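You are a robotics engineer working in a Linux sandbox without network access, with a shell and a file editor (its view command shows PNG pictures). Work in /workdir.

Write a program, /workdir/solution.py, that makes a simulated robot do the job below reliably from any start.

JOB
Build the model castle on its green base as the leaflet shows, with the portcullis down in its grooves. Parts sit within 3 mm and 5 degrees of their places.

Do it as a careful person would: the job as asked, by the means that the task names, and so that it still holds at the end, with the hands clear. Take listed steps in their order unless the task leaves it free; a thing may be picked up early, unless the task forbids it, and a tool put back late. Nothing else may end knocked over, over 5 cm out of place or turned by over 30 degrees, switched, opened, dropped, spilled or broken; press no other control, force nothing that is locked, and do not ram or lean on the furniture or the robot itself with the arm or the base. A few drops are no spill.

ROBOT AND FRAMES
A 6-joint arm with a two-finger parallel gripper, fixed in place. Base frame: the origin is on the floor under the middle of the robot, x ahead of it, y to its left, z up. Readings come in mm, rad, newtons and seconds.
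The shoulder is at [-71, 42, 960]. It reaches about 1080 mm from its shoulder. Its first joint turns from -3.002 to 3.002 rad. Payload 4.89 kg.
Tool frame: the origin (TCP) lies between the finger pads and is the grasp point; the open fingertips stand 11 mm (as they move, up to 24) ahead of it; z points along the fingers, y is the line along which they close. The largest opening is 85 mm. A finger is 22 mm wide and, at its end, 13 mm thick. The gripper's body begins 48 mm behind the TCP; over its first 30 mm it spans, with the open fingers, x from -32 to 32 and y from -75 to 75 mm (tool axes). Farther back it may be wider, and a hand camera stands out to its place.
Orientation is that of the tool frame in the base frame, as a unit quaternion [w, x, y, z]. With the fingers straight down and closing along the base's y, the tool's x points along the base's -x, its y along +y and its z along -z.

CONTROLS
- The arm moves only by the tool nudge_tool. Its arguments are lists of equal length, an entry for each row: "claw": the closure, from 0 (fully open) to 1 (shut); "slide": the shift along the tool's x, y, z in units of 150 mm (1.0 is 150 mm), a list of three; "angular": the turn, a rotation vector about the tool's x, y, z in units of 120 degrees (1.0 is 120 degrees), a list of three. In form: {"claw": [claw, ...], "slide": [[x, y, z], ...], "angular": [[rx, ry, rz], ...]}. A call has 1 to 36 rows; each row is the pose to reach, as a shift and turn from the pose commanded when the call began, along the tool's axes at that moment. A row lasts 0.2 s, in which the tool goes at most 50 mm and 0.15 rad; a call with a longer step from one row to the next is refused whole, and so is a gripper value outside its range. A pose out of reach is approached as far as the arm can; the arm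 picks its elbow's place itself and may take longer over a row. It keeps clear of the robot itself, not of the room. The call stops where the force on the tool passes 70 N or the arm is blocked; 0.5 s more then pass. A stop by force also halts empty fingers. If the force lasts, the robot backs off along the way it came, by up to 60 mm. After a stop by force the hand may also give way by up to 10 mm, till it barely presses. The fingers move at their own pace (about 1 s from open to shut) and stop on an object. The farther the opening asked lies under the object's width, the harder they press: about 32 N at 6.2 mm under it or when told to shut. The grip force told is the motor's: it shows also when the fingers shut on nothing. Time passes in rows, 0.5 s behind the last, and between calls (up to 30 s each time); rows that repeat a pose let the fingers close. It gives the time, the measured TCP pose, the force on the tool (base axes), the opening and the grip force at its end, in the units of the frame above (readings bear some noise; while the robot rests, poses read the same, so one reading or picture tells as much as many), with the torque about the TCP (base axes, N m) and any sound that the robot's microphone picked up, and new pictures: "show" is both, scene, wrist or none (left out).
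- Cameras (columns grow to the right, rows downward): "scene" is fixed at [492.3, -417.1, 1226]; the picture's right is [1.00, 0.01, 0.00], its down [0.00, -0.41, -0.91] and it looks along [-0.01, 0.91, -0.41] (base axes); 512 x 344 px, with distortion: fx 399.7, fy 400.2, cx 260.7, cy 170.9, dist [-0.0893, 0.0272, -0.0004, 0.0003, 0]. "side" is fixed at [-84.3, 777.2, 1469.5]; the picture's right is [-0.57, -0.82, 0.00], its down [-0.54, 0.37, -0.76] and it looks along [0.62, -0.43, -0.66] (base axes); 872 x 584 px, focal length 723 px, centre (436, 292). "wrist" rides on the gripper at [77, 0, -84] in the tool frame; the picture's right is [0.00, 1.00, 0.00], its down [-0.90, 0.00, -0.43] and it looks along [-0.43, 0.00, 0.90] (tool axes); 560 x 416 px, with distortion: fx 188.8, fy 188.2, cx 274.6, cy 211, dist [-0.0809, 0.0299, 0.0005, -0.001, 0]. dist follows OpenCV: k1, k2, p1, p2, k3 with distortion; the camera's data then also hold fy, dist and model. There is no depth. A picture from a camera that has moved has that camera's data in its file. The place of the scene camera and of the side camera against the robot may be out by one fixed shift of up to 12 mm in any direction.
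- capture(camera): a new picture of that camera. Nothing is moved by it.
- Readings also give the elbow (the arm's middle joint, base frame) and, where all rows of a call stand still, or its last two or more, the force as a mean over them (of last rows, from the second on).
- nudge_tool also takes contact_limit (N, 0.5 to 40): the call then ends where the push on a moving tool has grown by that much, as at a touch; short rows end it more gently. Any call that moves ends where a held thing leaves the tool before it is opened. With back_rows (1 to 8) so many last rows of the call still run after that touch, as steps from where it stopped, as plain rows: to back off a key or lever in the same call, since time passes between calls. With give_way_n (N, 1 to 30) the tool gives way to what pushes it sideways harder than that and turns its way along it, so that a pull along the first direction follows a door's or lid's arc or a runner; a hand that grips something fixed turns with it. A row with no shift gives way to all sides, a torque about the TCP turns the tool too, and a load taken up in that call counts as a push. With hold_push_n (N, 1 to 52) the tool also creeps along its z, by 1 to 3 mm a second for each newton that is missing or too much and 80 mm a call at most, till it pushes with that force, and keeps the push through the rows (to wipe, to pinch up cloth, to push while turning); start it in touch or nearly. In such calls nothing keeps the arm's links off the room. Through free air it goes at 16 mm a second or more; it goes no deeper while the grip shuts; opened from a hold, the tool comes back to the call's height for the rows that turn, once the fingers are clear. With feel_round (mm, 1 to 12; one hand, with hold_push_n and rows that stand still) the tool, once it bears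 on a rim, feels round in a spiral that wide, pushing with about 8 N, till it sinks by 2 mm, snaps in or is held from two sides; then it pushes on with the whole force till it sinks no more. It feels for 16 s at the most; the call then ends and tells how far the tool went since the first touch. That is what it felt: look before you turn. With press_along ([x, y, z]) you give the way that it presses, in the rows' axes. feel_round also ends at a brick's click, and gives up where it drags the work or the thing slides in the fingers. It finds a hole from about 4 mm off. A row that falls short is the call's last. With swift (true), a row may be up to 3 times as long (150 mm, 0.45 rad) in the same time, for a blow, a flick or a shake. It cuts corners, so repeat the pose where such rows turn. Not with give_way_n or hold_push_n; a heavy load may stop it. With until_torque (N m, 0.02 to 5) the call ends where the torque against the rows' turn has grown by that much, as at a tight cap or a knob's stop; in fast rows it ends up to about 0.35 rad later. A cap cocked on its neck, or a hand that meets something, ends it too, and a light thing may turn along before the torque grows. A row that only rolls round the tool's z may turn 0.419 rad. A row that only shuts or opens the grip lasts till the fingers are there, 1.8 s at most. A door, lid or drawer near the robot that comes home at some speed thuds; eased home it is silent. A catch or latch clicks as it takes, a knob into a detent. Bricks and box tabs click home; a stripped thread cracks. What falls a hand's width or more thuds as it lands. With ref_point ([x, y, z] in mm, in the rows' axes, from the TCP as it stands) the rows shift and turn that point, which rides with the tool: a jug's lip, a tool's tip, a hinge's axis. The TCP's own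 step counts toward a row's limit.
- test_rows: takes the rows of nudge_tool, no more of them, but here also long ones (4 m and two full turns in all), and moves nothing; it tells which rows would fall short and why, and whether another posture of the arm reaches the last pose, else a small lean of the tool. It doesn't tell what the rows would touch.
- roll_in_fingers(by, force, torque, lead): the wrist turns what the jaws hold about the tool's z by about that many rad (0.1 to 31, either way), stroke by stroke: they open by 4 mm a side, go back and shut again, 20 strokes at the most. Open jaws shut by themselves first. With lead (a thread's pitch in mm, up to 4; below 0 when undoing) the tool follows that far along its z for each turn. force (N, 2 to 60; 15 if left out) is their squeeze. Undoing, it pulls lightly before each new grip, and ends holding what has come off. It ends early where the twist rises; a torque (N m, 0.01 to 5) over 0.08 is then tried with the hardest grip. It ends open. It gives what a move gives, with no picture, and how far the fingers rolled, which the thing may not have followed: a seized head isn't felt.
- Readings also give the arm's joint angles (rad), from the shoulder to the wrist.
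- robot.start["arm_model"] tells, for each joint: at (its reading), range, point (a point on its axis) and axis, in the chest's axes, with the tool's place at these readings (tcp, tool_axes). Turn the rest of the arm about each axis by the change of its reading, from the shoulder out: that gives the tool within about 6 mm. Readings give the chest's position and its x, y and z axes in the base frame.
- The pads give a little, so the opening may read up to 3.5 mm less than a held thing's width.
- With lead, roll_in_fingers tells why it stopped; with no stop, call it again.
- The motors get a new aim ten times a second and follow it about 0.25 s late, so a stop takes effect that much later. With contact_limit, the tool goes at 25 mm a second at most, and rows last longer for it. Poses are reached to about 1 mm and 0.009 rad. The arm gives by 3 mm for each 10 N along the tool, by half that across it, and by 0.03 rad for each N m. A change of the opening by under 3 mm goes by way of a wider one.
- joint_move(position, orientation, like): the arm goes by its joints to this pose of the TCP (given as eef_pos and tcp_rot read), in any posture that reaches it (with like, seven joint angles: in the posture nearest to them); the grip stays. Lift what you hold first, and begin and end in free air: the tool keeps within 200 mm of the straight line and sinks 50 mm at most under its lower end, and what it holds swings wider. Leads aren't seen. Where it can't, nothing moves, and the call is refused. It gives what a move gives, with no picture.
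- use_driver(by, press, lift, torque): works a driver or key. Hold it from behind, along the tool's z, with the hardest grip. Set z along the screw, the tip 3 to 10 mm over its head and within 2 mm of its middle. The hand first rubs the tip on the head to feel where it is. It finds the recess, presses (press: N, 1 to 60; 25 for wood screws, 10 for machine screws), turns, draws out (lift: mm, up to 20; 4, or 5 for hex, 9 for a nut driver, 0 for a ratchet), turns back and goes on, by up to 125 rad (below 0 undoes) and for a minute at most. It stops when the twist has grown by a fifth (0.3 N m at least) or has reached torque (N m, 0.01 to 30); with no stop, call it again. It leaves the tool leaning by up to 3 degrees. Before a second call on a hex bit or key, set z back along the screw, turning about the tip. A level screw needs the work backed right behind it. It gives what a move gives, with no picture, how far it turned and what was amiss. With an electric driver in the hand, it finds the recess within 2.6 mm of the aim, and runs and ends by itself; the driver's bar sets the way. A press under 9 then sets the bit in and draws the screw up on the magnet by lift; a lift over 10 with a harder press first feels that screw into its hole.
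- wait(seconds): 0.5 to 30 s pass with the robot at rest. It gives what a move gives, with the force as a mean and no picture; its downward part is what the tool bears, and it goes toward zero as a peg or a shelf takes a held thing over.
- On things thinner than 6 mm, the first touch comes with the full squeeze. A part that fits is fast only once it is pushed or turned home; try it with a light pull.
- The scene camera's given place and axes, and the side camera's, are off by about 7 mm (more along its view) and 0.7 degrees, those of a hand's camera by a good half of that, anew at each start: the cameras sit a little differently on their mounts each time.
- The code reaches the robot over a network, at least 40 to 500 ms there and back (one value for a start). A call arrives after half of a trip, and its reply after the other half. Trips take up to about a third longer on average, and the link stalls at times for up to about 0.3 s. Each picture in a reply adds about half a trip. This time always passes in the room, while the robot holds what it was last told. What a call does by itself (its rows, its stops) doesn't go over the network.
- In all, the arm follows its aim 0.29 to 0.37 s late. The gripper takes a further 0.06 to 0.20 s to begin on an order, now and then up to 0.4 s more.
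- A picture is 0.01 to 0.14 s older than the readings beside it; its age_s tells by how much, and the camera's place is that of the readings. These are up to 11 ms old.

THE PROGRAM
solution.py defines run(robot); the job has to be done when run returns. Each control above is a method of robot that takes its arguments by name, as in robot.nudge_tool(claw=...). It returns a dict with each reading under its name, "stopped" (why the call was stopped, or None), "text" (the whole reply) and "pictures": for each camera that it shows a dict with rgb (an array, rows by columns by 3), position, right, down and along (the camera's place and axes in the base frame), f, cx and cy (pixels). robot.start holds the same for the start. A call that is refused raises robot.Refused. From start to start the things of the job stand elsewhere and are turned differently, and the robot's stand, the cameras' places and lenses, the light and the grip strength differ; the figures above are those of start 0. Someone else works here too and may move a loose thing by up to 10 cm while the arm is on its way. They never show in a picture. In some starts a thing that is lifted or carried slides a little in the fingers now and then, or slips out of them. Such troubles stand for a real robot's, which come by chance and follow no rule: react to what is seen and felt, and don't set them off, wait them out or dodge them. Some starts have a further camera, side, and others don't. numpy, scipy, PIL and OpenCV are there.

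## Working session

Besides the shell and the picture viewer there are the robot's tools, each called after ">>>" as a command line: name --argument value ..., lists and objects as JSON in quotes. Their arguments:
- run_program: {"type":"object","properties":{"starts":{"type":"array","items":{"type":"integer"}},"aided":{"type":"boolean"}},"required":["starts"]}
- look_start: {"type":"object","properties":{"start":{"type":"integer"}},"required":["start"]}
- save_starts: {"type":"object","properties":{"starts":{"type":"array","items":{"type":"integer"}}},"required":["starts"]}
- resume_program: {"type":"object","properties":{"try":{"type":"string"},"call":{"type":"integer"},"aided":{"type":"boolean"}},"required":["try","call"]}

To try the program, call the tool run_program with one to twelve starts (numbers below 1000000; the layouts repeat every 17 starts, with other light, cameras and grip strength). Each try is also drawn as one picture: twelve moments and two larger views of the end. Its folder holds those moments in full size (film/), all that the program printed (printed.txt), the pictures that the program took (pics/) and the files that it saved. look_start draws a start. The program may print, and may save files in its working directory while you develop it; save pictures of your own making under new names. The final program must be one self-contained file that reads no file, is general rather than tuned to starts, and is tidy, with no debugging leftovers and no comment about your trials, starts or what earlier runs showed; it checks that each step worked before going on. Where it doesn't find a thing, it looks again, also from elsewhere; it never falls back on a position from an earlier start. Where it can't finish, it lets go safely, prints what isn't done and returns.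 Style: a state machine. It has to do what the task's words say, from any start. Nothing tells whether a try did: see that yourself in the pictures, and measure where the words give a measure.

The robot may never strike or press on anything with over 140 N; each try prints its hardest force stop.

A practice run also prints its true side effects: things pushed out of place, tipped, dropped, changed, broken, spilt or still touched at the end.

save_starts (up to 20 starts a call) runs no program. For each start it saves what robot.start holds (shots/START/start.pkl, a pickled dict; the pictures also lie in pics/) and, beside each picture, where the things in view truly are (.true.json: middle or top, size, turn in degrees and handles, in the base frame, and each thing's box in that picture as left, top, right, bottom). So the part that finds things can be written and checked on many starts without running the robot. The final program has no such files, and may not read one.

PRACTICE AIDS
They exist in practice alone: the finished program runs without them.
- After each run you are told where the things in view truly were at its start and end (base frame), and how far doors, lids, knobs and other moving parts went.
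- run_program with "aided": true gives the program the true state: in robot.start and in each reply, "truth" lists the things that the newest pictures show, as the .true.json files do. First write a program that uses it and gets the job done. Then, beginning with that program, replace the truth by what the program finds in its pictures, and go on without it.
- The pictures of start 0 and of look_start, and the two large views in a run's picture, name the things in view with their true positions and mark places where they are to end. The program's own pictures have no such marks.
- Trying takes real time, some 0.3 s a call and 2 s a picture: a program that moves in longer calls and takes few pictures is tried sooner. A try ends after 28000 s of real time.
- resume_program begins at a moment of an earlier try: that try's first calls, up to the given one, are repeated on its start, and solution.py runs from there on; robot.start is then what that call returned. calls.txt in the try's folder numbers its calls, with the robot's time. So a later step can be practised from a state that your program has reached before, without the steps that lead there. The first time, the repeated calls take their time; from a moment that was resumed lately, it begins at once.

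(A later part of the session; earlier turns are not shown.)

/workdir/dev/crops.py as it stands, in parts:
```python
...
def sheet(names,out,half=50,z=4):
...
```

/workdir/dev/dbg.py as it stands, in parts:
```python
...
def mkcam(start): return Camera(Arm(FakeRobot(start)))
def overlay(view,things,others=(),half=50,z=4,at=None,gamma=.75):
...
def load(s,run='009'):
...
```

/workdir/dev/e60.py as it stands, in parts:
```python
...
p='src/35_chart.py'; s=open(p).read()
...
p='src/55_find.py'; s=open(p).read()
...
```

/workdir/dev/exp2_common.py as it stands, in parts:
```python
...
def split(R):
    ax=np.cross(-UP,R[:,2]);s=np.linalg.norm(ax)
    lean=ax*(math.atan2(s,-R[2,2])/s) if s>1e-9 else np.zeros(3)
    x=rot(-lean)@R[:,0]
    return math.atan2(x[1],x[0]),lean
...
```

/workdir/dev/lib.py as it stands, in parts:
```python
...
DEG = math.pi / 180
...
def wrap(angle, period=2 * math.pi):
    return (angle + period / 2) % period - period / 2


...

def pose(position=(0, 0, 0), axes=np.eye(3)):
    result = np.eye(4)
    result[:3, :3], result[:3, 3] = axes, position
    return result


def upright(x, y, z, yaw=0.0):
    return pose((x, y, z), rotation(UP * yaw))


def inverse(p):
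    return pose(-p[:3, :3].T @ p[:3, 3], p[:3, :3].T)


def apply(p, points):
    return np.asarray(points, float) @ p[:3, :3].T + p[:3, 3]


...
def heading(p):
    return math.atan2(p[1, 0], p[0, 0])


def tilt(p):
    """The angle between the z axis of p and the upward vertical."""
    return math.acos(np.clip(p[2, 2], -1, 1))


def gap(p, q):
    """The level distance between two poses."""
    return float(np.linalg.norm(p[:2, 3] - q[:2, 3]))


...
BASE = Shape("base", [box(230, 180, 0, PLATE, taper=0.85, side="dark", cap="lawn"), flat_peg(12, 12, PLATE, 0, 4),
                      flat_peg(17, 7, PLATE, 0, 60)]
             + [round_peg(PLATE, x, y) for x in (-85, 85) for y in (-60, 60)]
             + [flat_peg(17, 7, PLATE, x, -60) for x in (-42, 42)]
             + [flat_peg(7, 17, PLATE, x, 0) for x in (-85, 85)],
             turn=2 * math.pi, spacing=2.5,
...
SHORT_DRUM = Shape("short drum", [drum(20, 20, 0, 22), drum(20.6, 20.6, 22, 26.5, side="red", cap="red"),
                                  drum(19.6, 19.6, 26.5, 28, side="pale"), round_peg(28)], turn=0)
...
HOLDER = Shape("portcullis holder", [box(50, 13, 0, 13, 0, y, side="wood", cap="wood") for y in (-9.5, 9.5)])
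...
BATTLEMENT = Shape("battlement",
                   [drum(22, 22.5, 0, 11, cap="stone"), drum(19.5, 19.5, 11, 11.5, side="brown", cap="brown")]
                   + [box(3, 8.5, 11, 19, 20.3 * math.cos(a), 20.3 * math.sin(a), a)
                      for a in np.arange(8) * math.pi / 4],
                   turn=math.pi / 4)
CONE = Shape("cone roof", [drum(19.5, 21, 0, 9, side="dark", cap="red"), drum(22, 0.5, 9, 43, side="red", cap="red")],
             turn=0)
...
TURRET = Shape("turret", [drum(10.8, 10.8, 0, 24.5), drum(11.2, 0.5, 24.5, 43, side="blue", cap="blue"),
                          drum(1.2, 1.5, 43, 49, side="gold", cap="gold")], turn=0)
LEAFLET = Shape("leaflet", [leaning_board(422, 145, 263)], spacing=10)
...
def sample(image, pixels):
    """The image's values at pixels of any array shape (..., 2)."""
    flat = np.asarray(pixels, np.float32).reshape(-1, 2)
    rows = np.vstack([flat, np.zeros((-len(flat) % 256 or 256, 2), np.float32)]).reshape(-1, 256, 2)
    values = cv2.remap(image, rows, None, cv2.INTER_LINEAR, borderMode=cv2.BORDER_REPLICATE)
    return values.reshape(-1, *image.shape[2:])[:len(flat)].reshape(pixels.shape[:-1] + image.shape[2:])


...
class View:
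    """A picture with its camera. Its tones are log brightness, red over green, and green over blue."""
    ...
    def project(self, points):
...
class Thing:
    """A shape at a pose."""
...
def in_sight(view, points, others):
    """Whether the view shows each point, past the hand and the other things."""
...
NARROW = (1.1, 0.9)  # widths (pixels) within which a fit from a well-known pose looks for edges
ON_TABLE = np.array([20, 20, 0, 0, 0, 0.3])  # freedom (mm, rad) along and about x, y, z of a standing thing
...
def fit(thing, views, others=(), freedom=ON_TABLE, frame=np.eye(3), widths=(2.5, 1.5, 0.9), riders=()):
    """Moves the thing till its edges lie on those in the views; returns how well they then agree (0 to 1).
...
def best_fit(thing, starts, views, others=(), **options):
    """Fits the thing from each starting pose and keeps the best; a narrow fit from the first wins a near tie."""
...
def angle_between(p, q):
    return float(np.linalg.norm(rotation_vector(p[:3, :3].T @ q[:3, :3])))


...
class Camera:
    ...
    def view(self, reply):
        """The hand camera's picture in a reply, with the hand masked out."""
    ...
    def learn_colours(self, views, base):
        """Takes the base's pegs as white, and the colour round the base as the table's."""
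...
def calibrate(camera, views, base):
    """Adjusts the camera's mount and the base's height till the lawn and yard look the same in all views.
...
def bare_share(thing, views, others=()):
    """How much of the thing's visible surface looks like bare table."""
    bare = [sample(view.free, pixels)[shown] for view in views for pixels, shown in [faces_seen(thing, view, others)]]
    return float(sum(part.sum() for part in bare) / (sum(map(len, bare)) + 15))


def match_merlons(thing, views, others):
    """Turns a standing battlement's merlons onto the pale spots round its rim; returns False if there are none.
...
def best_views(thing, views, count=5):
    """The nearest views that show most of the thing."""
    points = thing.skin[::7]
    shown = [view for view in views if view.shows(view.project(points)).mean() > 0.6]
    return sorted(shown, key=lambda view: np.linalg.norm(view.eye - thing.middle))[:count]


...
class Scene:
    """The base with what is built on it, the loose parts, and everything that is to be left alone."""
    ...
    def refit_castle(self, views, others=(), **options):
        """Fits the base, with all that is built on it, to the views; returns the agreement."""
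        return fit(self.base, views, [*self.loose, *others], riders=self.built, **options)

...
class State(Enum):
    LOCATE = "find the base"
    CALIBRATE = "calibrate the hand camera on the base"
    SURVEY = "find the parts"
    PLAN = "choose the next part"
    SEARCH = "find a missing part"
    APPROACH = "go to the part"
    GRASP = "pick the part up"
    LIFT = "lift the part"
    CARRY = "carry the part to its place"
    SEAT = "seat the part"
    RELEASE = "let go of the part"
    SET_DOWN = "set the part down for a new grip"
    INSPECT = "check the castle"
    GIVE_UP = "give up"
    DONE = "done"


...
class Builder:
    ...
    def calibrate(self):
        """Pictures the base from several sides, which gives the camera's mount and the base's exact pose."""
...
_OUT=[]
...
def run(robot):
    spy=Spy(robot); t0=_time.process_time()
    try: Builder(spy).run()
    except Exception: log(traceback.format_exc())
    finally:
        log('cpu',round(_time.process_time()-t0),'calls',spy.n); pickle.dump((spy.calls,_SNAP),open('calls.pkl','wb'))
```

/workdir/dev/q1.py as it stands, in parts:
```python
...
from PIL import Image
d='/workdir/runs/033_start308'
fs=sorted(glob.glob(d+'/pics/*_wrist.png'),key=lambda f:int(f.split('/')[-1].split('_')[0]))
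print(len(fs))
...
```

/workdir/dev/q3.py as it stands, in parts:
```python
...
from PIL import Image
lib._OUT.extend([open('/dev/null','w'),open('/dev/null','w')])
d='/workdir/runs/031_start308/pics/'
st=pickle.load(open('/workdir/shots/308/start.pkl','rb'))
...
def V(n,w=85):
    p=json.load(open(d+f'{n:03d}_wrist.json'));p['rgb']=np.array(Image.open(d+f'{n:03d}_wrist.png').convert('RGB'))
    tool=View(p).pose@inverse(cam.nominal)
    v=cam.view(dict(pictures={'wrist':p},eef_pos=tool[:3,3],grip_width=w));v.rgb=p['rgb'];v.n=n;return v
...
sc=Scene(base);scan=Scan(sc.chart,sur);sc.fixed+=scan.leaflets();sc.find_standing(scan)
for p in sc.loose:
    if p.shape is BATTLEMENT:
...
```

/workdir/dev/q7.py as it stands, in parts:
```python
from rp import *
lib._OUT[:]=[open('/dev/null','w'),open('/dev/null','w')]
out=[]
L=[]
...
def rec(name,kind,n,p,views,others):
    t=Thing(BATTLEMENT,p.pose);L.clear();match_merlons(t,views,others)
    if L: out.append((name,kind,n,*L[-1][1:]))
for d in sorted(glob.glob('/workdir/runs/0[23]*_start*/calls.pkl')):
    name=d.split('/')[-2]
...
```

View /workdir/v/a.png

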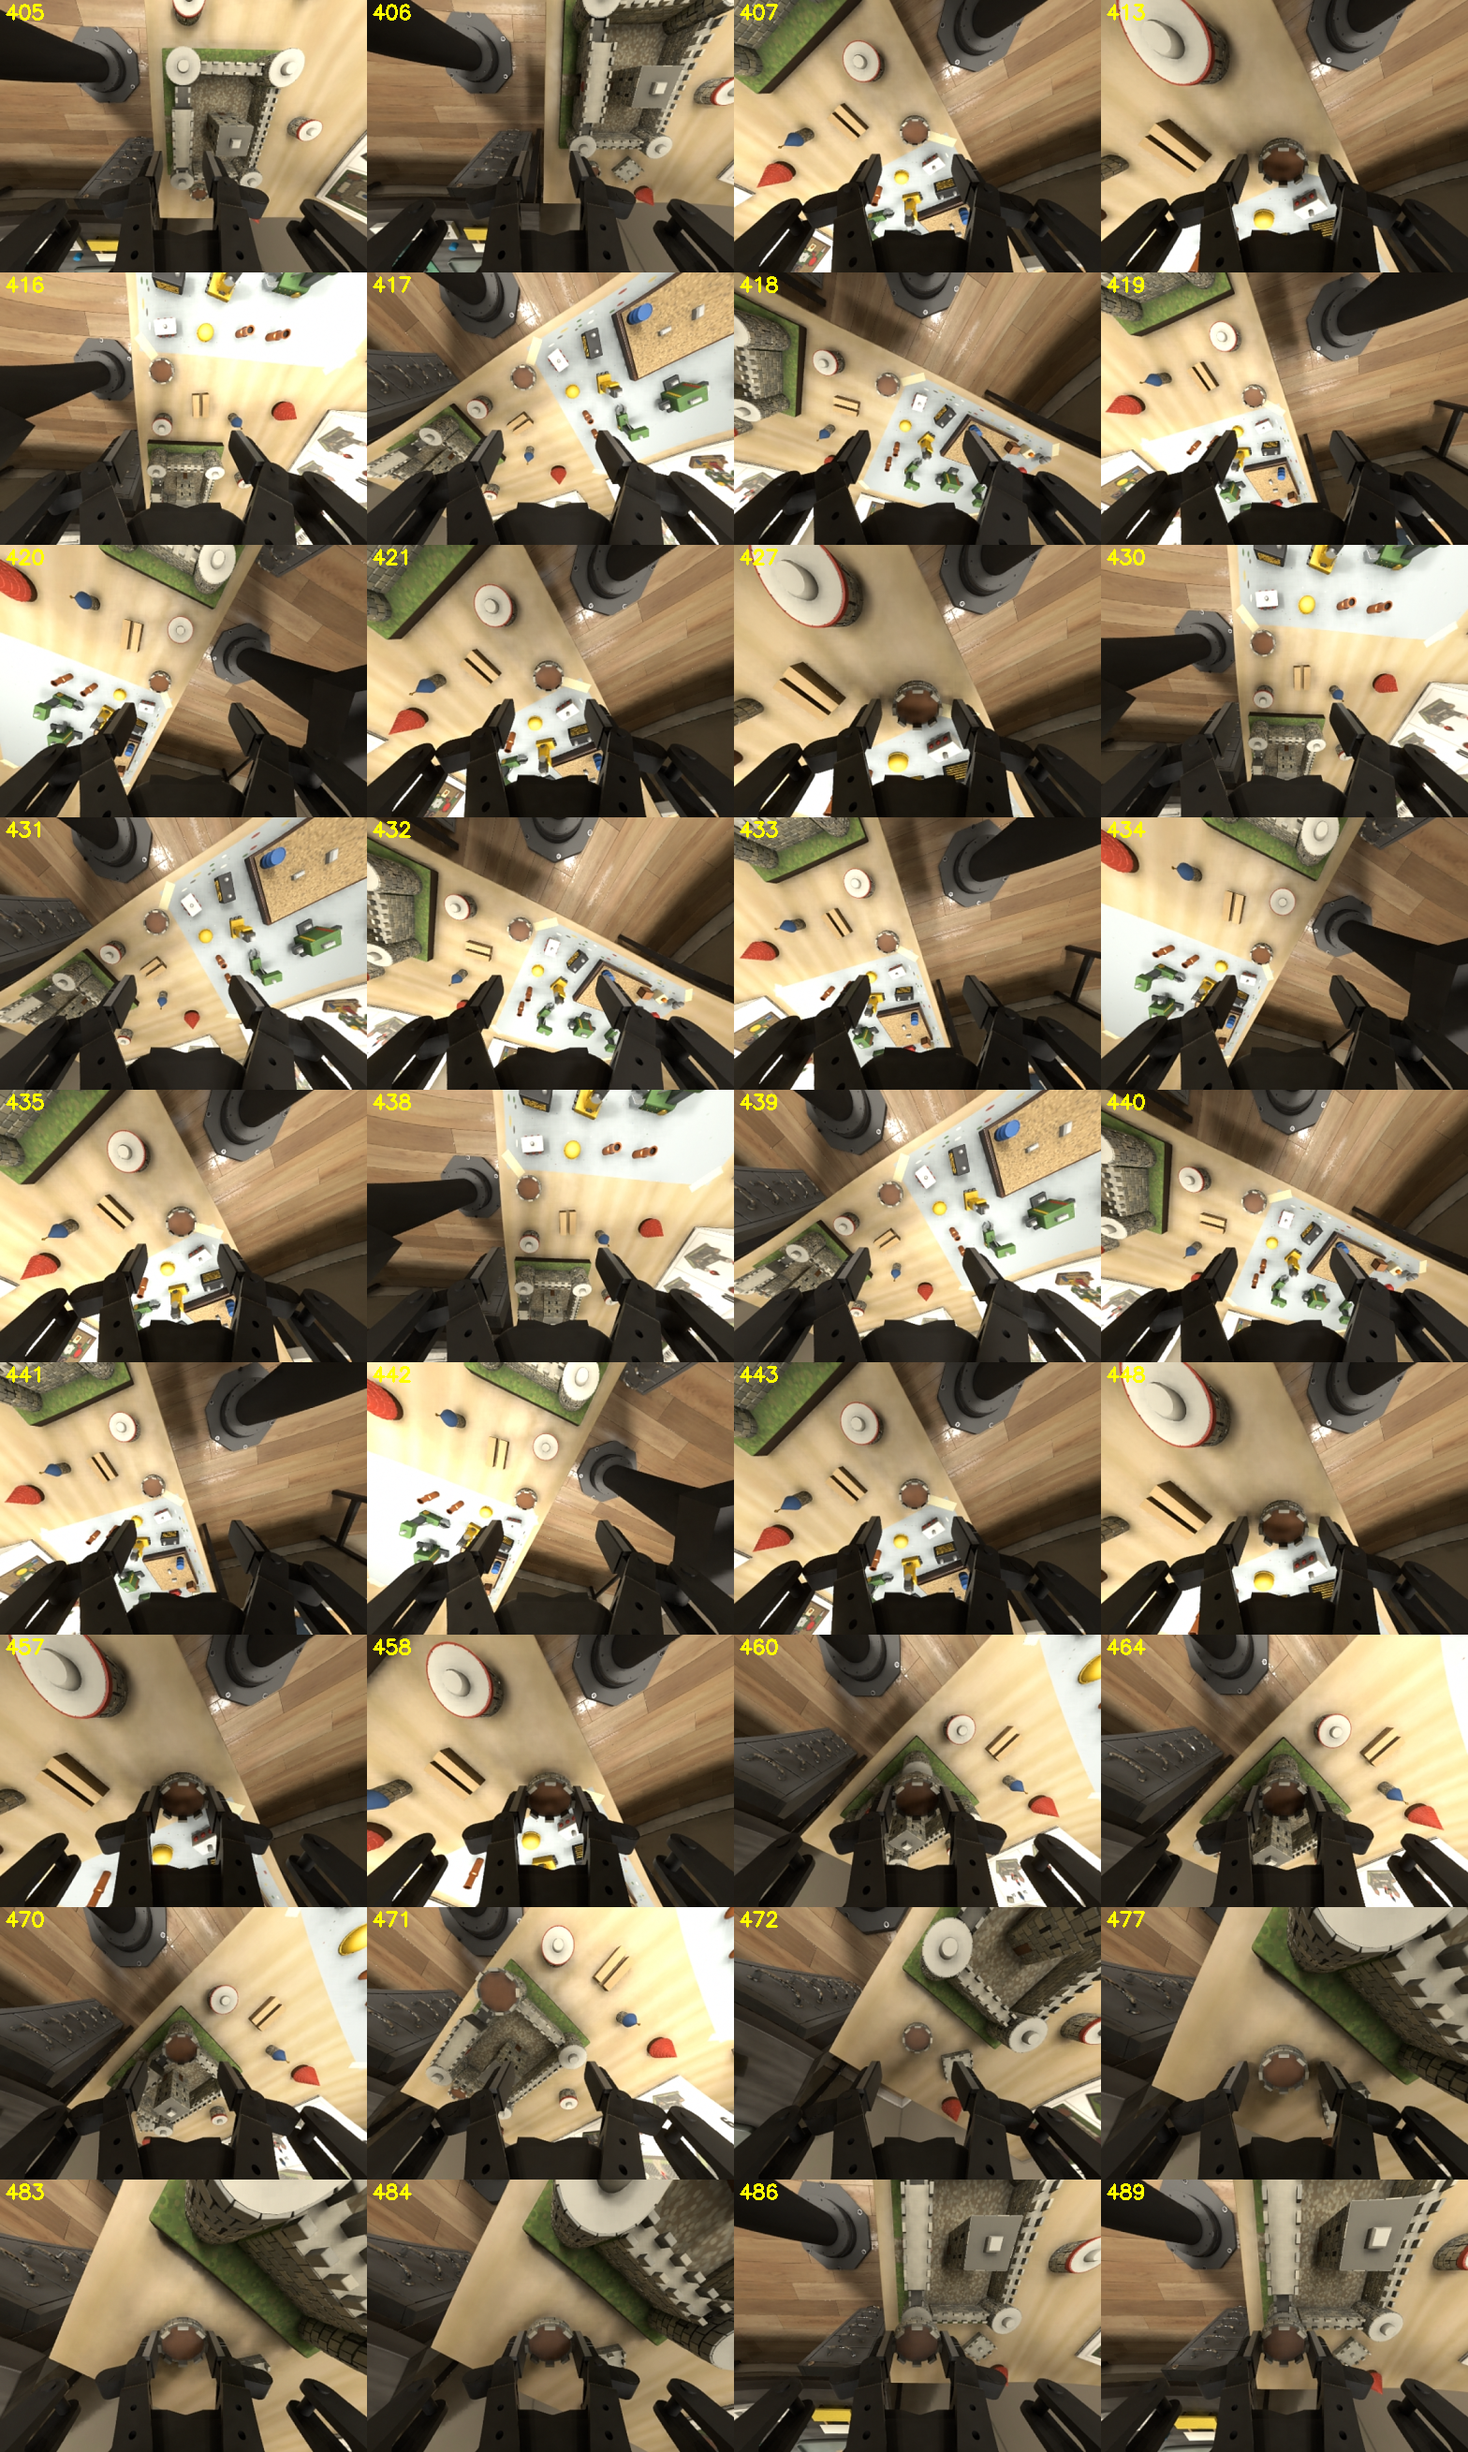

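View /workdir/v/end0.png

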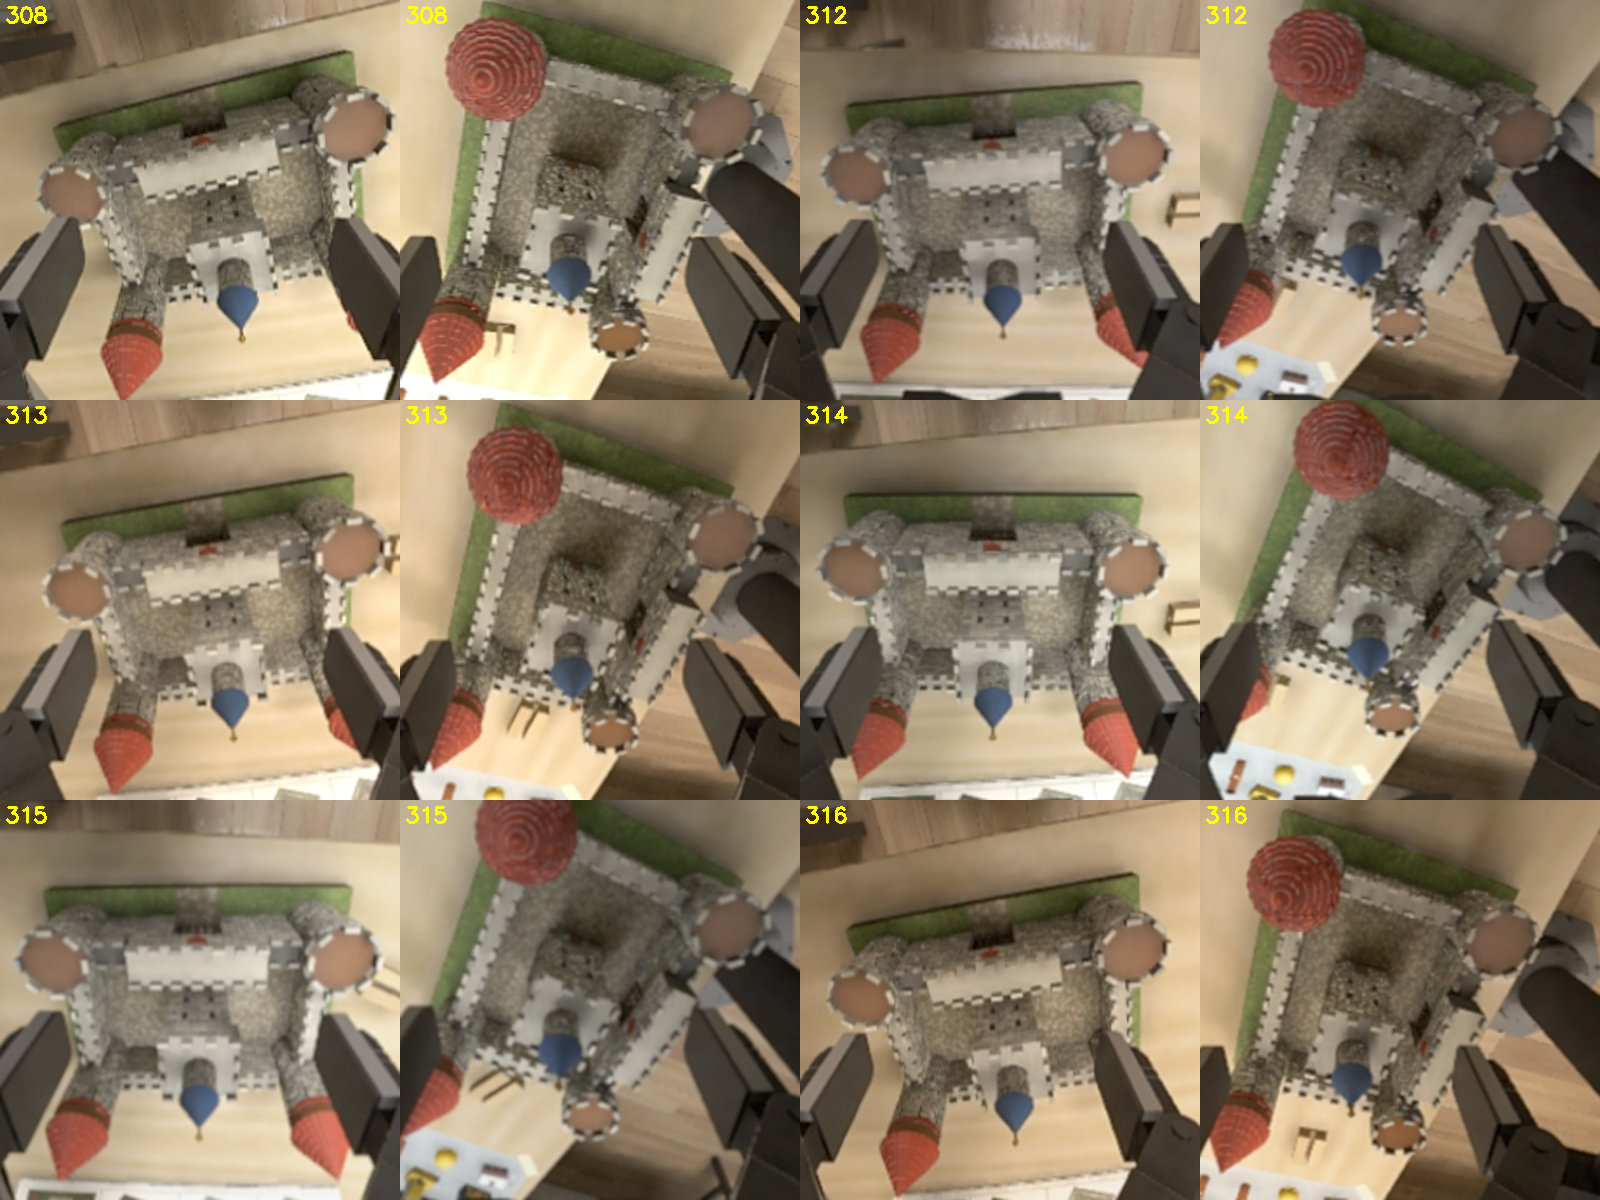

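View /workdir/v/end1.png

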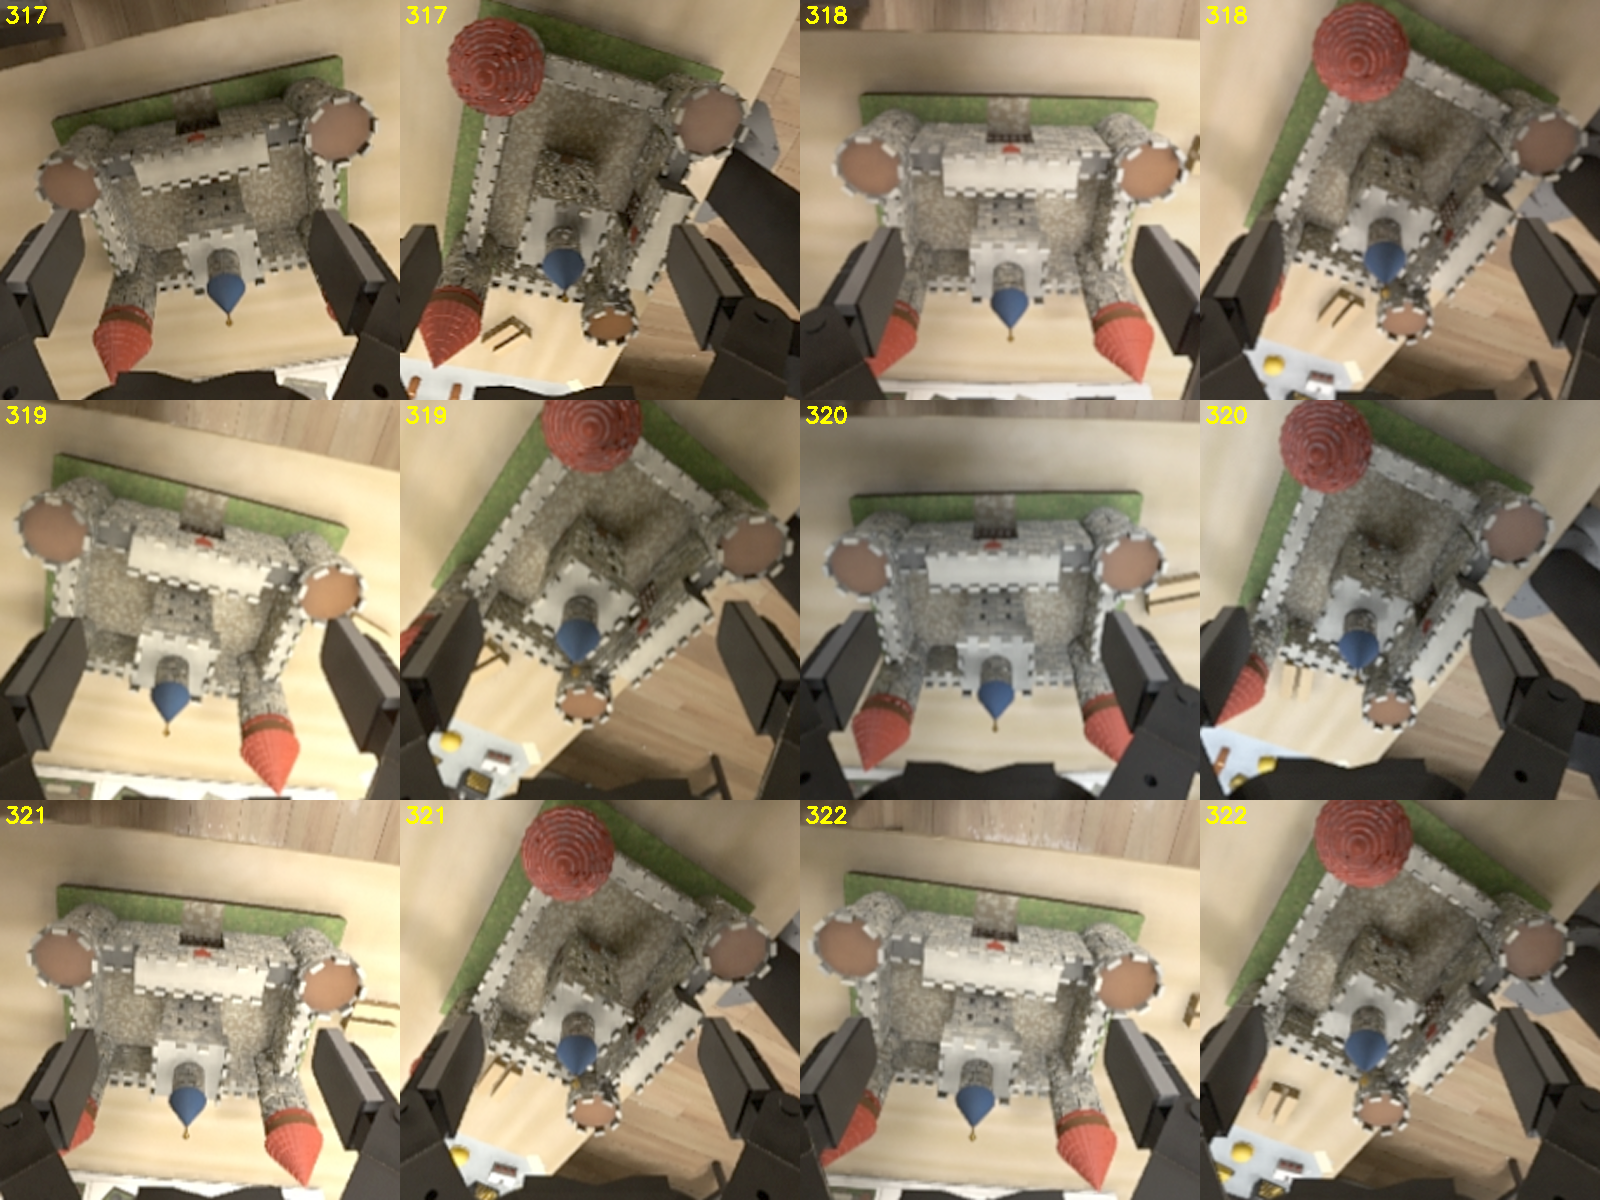

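```bash
cd /workdir/dev; cat > q11.py <<'EOF'
exec(open('q3.py').read().split("for p in sc.loose:")[0].replace('031_start308','033_start308'))
lib._OUT[:]=[sys.stdout,sys.stdout];lib._OUT[0]=open('/dev/null','w')
p0=[p for p in sc.loose if p.shape is BATTLEMENT and p.pose[0,3]<450][0]
others=[t for t in sc.things if t is not p0 and (t.shape in (SHORT_DRUM,CONE,TURRET,HOLDER,BASE,LEAFLET))]
print(p0.pose[:3,3].round(1),round(heading(p0.pose)/DEG%45,1))
ims=[]
for seq in ([407,413],[421,427],[435],[443,448]):
    part=Thing(BATTLEMENT,p0.pose);views=[]
    for n in seq:
        v=V(n,67);views.append(v);before=part.pose
        print(n,'tool yaw',round(heading(v.tool)/DEG%45,1),v.tool[:3,3].round(1))
        match_merlons(part,views,others)
        for w in (NARROW,(2.5,1.5,.9)):
            t=Thing(BATTLEMENT,part.pose);print('   fit',w,round(fit(t,views,others,ON_TABLE/4,widths=w),3),(t.pose-before)[:2,3].round(1),round(angle_between(before,t.pose)/DEG,1))
        a=best_fit(part,[part.pose],views,others,freedom=ON_TABLE/4)
        print('   ->',round(a,3),round(gap(before,part.pose),1),round(angle_between(before,part.pose)/DEG,1),'bare',round(bare_share(part,[v],others),2))
        ims.append(overlay(v,[part],half=50,z=4))
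sheet(ims,4)
EOF
python3 q11.py
```

```text
{'name': 'castle base', 'centre': [514.0, 302.0, 752.0], 'yaw': -44.0}
{'name': 'round battlement', 'centre': [278.0, 453.0, 749.0], 'yaw': -167.0}
{'name': 'round battlement', 'centre': [629.0, 168.0, 749.0], 'yaw': 84.0}
0.9637490510940552 0.9006020244967682
[17, 18, 19, 20, 22, 23, 24, 25, 27, 30, 31, 32, 34, 35, 36, 37, 39, 40, 41, 44]
[276.9 451.7 740. ] 13.4
407 tool yaw 13.2 [275.  453.8 843.5]
  merlons [0 1] -0.6 16.7 0.68 True
   fit (1.1, 0.9) 0.739 [0.  0.5] 0.2
   fit (2.5, 1.5, 0.9) 0.741 [0.  0.5] 0.2
   -> 0.739 0.5 0.2 bare 0.0
413 tool yaw 13.2 [276.1 451.9 765.7]
  merlons [ 3 -3] -21.9 34.9 0.53 True
   fit (1.1, 0.9) 0.694 [ 0.4 -0.3] 22.5
   fit (2.5, 1.5, 0.9) 0.685 [ 0.4 -0.3] 22.3
   -> 0.694 0.5 22.5 bare 0.0
421 tool yaw 12.9 [275.7 453.2 839.7]
  merlons [ 3 -3] -21.8 19.9 0.56 True
   fit (1.1, 0.9) 0.734 [ 0.2 -0.1] 22.9
   fit (2.5, 1.5, 0.9) 0.726 [ 0.2 -0.1] 22.8
   -> 0.734 0.2 22.9 bare 0.0
427 tool yaw 12.9 [276.6 454.1 766.5]
  merlons [-1  0] -21.9 36.6 0.64 True
   fit (1.1, 0.9) 0.755 [-0.1  0.4] 22.4
   fit (2.5, 1.5, 0.9) 0.755 [-0.1  0.4] 22.4
   -> 0.755 0.4 22.4 bare 0.0
435 tool yaw 13.2 [275.6 452.3 839.7]
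  merlons [ 3 -3] 21.7 17.4 0.57 True
   fit (1.1, 0.9) 0.742 [ 0.1 -0.1] 22.1
   fit (2.5, 1.5, 0.9) 0.739 [ 0.2 -0.1] 22.1
   -> 0.742 0.1 22.1 bare 0.0
443 tool yaw 13.4 [274.3 452.6 839.3]
  merlons [0 1] -0.4 18.7 0.68 True
   fit (1.1, 0.9) 0.74 [-0.1  0.2] 0.2
   fit (2.5, 1.5, 0.9) 0.741 [-0.1  0.2] 0.2
   -> 0.74 0.2 0.2 bare 0.0
448 tool yaw 13.4 [276.2 452.1 766.3]
  merlons [-1  0] 1.1 39.3 0.65 True
   fit (1.1, 0.9) 0.76 [0.  0.4] 0.1
   fit (2.5, 1.5, 0.9) 0.759 [0.  0.4] 0.1
   -> 0.76 0.4 0.1 bare 0.0
```

View /workdir/v/a.png

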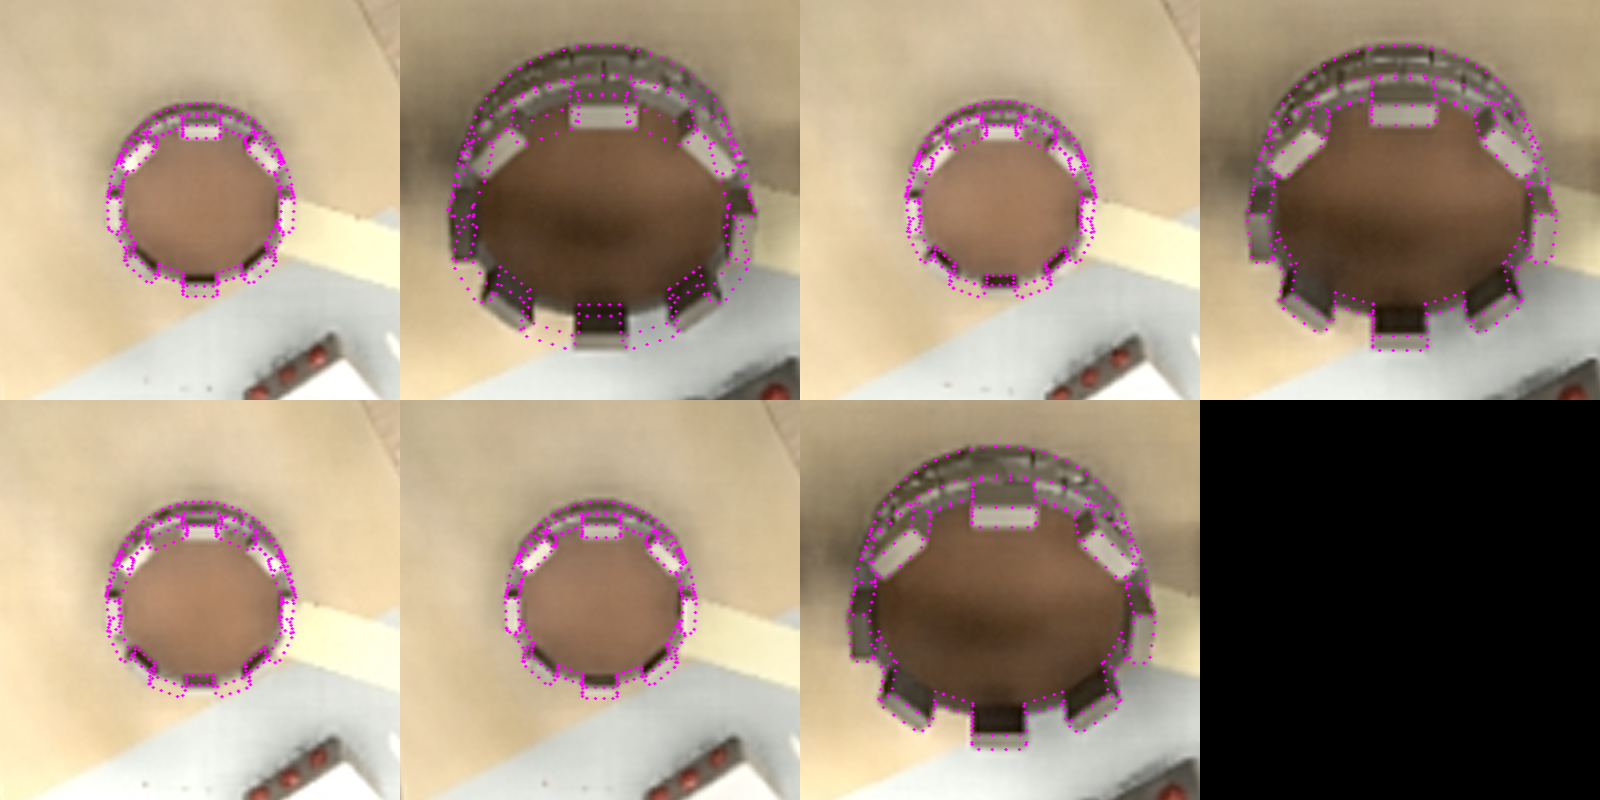

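>>> save_starts --starts '[312,313,314,315,316,317,318,319,320,321,322,300,301,302,303,304,305,306,307,309]'

```text
shots/312: start.pkl, pics/000_scene.true.json, pics/000_wrist.true.json, pics/000_side.true.json
shots/313: start.pkl, pics/000_scene.true.json, pics/000_wrist.true.json, pics/000_side.true.json
shots/314: start.pkl, pics/000_scene.true.json, pics/000_wrist.true.json, pics/000_side.true.json
shots/315: start.pkl, pics/000_scene.true.json, pics/000_wrist.true.json, pics/000_side.true.json
shots/316: start.pkl, pics/000_scene.true.json, pics/000_wrist.true.json, pics/000_side.true.json
shots/317: start.pkl, pics/000_scene.true.json, pics/000_wrist.true.json, pics/000_side.true.json
shots/318: start.pkl, pics/000_scene.true.json, pics/000_wrist.true.json, pics/000_side.true.json
shots/319: start.pkl, pics/000_scene.true.json, pics/000_wrist.true.json, pics/000_side.true.json
shots/320: start.pkl, pics/000_scene.true.json, pics/000_wrist.true.json, pics/000_side.true.json
shots/321: start.pkl, pics/000_scene.true.json, pics/000_wrist.true.json, pics/000_side.true.json
shots/322: start.pkl, pics/000_scene.true.json, pics/000_wrist.true.json, pics/000_side.true.json
shots/300: start.pkl, pics/000_scene.true.json, pics/000_wrist.true.json, pics/000_side.true.json
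shots/301: start.pkl, pics/000_scene.true.json, pics/000_wrist.true.json, pics/000_side.true.json
shots/302: start.pkl, pics/000_scene.true.json, pics/000_wrist.true.json, pics/000_side.true.json
shots/303: start.pkl, pics/000_scene.true.json, pics/000_wrist.true.json, pics/000_side.true.json
shots/304: start.pkl, pics/000_scene.true.json, pics/000_wrist.true.json, pics/000_side.true.json
shots/305: start.pkl, pics/000_scene.true.json, pics/000_wrist.true.json, pics/000_side.true.json
shots/306: start.pkl, pics/000_scene.true.json, pics/000_wrist.true.json, pics/000_side.true.json
shots/307: start.pkl, pics/000_scene.true.json, pics/000_wrist.true.json, pics/000_side.true.json
shots/309: start.pkl, pics/000_scene.true.json, pics/000_wrist.true.json, pics/000_side.true.json
```

```bash
cd /workdir/dev; cat > ringlib.py <<'EOF'
from dbg import *
A=np.arange(64)*np.pi/32
RING=np.c_[20.3*np.cos(A),20.3*np.sin(A),np.full(64,19.)]
SH_=np.array(list(product(range(-5,6),range(-5,6),[0])))
def grab(p,views,others):
    r=[]
    for v in views:
        eye=apply(inverse(p.pose),v.eye)
        r.append((sample(v.tones,v.project(apply(p.pose,RING+SH_[:,None]))),in_sight(v,apply(p.pose,RING),others),eye))
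    return r
EOF
python3 - <<'EOF'
s=open('q7.py').read()
s=s.replace("from rp import *","from rp import *\nfrom ringlib import grab")
a=s.index("    t=Thing(BATTLEMENT,p.pose);L.clear()");b=s.index("for d in sorted")
s=s[:a]+"    if tilt(p.pose)<.3: out.append((name,kind,n,grab(p,views,others)))\n"+s[b:]
s=s[:s.index("pickle.dump")]+"pickle.dump(out,open('q12.pkl','wb'))\n"
open('q12.py','w').write(s)
EOF
cat > q13.py <<'EOF'
from ringlib import *
import lib,sys,os
from PIL import Image
lib._OUT.extend([open('/dev/null','w'),open('/dev/null','w')])
out=[]
for name in sys.argv[2:]:
    d=f'/workdir/runs/{name}/pics/';S=name.split('start')[1]
    st=pickle.load(open(f'/workdir/shots/{S}/start.pkl','rb'));cam=mkcam(st)
    J=lambda n:json.load(open(d+f'{n:03d}_wrist.json'))
    def V(n,w=85):
        p=J(n);p['rgb']=np.array(Image.open(d+f'{n:03d}_wrist.png').convert('RGB'))
        tool=View(p).pose@inverse(cam.nominal)
        return cam.view(dict(pictures={'wrist':p},eef_pos=tool[:3,3],grip_width=w))
    ns=sorted(int(f.split('/')[-1].split('_')[0]) for f in glob.glob(d+'*_wrist.png'))
    tr=[]
    for f in glob.glob(f'/workdir/shots/{S}/pics/*.true.json'):
        t=json.load(open(f));tr+=t if isinstance(t,list) else t.get('things',t)
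    b=[t for t in tr if 'base' in t['name']][0]
    base=Thing(BASE,upright(*b['centre'][:2],740,b['yaw']*DEG))
    cal=[V(n) for n in ns[2:10]];print(name,calibrate(cam,cal,base),fit(base,cal),flush=True);cam.learn_colours(cal,base)
    tools={}
    for n in ns:
        p=J(n);tools[n]=pose(p['position'],np.array([p[k] for k in('right','down','along')]).T)@inverse(cam.nominal)
    sur=[V(n) for n in ns[10:30]]
    for c,yaw in {(tuple(t['centre'][:2]),t['yaw']) for t in tr if 'battlement' in t['name']}:
        p=Thing(BATTLEMENT,upright(*c,base.pose[2,3],yaw*DEG));vs=best_views(p,sur);fit(p,vs)
        out.append((name,'survey',0,grab(p,vs,[])))
        near=[n for n in ns[30:] if gap(tools[n],p.pose)<14]
        for n,m in zip(near,near[1:]):
            if tools[n][2,3]>800 and tools[m][2,3]<780 and ns.index(m)==ns.index(n)+1:
                v=[V(n,67),V(m,67)]
                if fit(Thing(BATTLEMENT,p.pose),v,freedom=ON_TABLE/20)>.62:
                    out+=[(name,'APPROACH',n,grab(p,v[:1],[])),(name,'GRASP',m,grab(p,v,[]))]
            elif n==435 and name=='033_start308': out.append((name,'APPROACH',n,grab(p,[V(n,67)],[])))
    sc=Scene(base);fin=[V(n) for n in ns[-5:]]
    for s in sc.slots: s.part=Thing(s.shape,base.pose@s.seat)
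    sc.refit_castle(fin,freedom=ON_TABLE/5)
    for s in sc.slots:
        if s.shape is BATTLEMENT: out.append((name,'INSPECT',0,grab(s.part,fin,sc.others(s.part))))
pickle.dump(out,open(sys.argv[1],'wb'))
EOF
export OMP_NUM_THREADS=1 OPENBLAS_NUM_THREADS=1
(python3 q12.py; python3 q13.py q13b.pkl 031_start30{0,1,2,3,4,5,6,7,9}) > /tmp/a.txt 2>&1 &
python3 q13.py q13a.pkl $(cd ../runs; ls -d 033_*) > /tmp/b.txt 2>&1; wait; cat /tmp/a.txt /tmp/b.txt
```

```text
031_start300 0.9646931290626526 0.888703429453259
031_start301 0.9676707983016968 0.8919239299574564
031_start302 0.9606493711471558 0.893243820555015
031_start303 0.9548912048339844 0.8886762415454821
031_start304 0.9653127193450928 0.8896681433122187
031_start305 0.9713537693023682 0.8990228273832847
031_start306 0.9546027779579163 0.8895503720529694
031_start307 0.9569813013076782 0.8915593442575678
031_start309 0.9614939093589783 0.8907666807203937
033_start308 0.9637490510940552 0.9006020244967682
033_start312 0.9665536284446716 0.8925397478994678
033_start313 0.9652470946311951 0.887659923051049
033_start314 0.9656778573989868 0.8918279677405365
033_start315 0.9578168392181396 0.8872643208593017
033_start316 0.9613636136054993 0.8926674637509754
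033_start317 0.962231457233429 0.8968899720020005
033_start318 0.9559179544448853 0.8903597665261719
033_start319 0.965084969997406 0.8936308218827432
033_start320 0.9639785289764404 0.8858966538106868
033_start321 0.962162971496582 0.8969487953845761
033_start322 0.9696906208992004 0.8918528066931424
```

```bash
cd /workdir/dev; cat > q14.py <<'EOF'
from ringlib import *
D=sum((pickle.load(open(f,'rb')) for f in('q12.pkl','q13a.pkl','q13b.pkl')),[])
WRONG={('023_start212','survey',33),('023_start213',947),('023_start213',952),('023_start213',1075),('023_start213',1080),('023_start213',1197),('023_start213',1202),('023_start213',1223),('025_start218',596),('025_start218',601),('025_start218',618),('025_start219',796),('025_start219',801),('025_start219',908),('025_start219',913),('025_start219',928)}
def under(o): return o[1]=='decoy' or (o[0]=='028_start241' and 620<o[2]<660)
def est(o,R,own,kb,kc,off=(0,0)):
    sel=np.flatnonzero((abs(SH_[:,:2]-off)<=R).all(1));w=0;tot=0;cnt=0
    for t,seen,eye in o[3]:
        pale=kb*t[sel,:,0]-kc*np.hypot(t[sel,:,1]-.02,t[sel,:,2]-.03)
        if own:
            behind=RING+(RING-eye)*8/(eye[2]-19);seen=seen&(np.hypot(behind[:,0],behind[:,1])<own)
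        r=(pale-uniform_filter1d(pale,8,mode='wrap'))*seen
        w=w+r@np.exp(8j*A);tot=tot+abs(r).sum(1);cnt+=seen.sum()
    b=np.argmax(abs(w));return np.degrees(np.angle(w[b]))/8,abs(w[b]),abs(w[b])/(tot[b]+1e-6),cnt
if __name__=='__main__':
  print(len(D))
  for R,own,kb,kc in [(4,0,1,2),(2,0,1,2),(1,0,1,2),(4,21,1,2),(2,21,1,2),(4,19.5,1,2),(3,19.5,1,2),(2,19.5,1,2),(1,19.5,1,2),(2,19.5,0,2),(2,18,1,2),(2,18,0,2)]:
    bad=0;n=0;regs=[];amps=[];U=[];errs=[]
    for o in D:
        for off in [(0,0),(1,1),(-1,1),(1,-1),(-1,-1)]:
            ang,amp,reg,cnt=est(o,R,own,kb,kc,off)
            if under(o):
                if o[1]!='decoy':U.append((amp/max(cnt,1),reg))
                continue
            ref=est(o,4,0,1,2)[0] if (o[0],o[1])==('023_start212','survey') else 22.5*((o[0],o[2]) in WRONG)
            e=abs(wrap(ang-ref,45));n+=1;bad+=e>8;regs.append(reg);amps.append(amp/max(cnt,1));errs.append(e)
    print((R,own,kb,kc),'bad',bad,'of',n,'err99',np.percentile(errs,99).round(1),'reg',np.percentile(regs,[0,1,10,50]).round(2),'amp',np.percentile(amps,[0,1,10,50]).round(2),'under max',np.max(U,0).round(2),flush=True)
EOF
time python3 q14.py
```

```text
609
(4, 0, 1, 2) bad 12 of 2560 err99 1.6 reg [0.53 0.59 0.66 0.7 ] amp [0.18 0.22 0.24 0.29] under max [0.35 0.72]
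(2, 0, 1, 2) bad 4 of 2560 err99 1.6 reg [0.36 0.6  0.67 0.7 ] amp [0.08 0.21 0.24 0.29] under max [0.35 0.72]
(1, 0, 1, 2) bad 11 of 2560 err99 1.7 reg [0.22 0.57 0.66 0.7 ] amp [0.05 0.19 0.24 0.29] under max [0.35 0.72]
(4, 21, 1, 2) bad 0 of 2560 err99 3.0 reg [0.64 0.66 0.68 0.71] amp [0.21 0.29 0.34 0.4 ] under max [0.42 0.72]
(2, 21, 1, 2) bad 5 of 2560 err99 3.1 reg [0.55 0.65 0.68 0.71] amp [0.15 0.28 0.34 0.4 ] under max [0.42 0.72]
(4, 19.5, 1, 2) bad 3 of 2560 err99 4.2 reg [0.62 0.66 0.68 0.71] amp [0.17 0.31 0.37 0.45] under max [0.46 0.76]
(3, 19.5, 1, 2) bad 4 of 2560 err99 4.2 reg [0.57 0.66 0.68 0.71] amp [0.17 0.3  0.37 0.45] under max [0.46 0.73]
(2, 19.5, 1, 2) bad 5 of 2560 err99 4.2 reg [0.57 0.66 0.68 0.71] amp [0.16 0.3  0.36 0.45] under max [0.46 0.73]
(1, 19.5, 1, 2) bad 12 of 2560 err99 4.2 reg [0.57 0.66 0.68 0.71] amp [0.13 0.3  0.36 0.44] under max [0.46 0.73]
(2, 19.5, 0, 2) bad 4 of 2560 err99 4.1 reg [0.56 0.65 0.68 0.71] amp [0.08 0.16 0.2  0.25] under max [0.28 0.73]
(2, 18, 1, 2) bad 68 of 2560 err99 9.4 reg [0.   0.63 0.68 0.73] amp [0.   0.15 0.4  0.52] under max [0.51 0.84]
(2, 18, 0, 2) bad 52 of 2560 err99 9.2 reg [0.   0.64 0.68 0.72] amp [0.   0.09 0.23 0.31] under max [0.34 0.81]
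real	0m20.233s
user	0m27.321s
sys	0m0.408s
```

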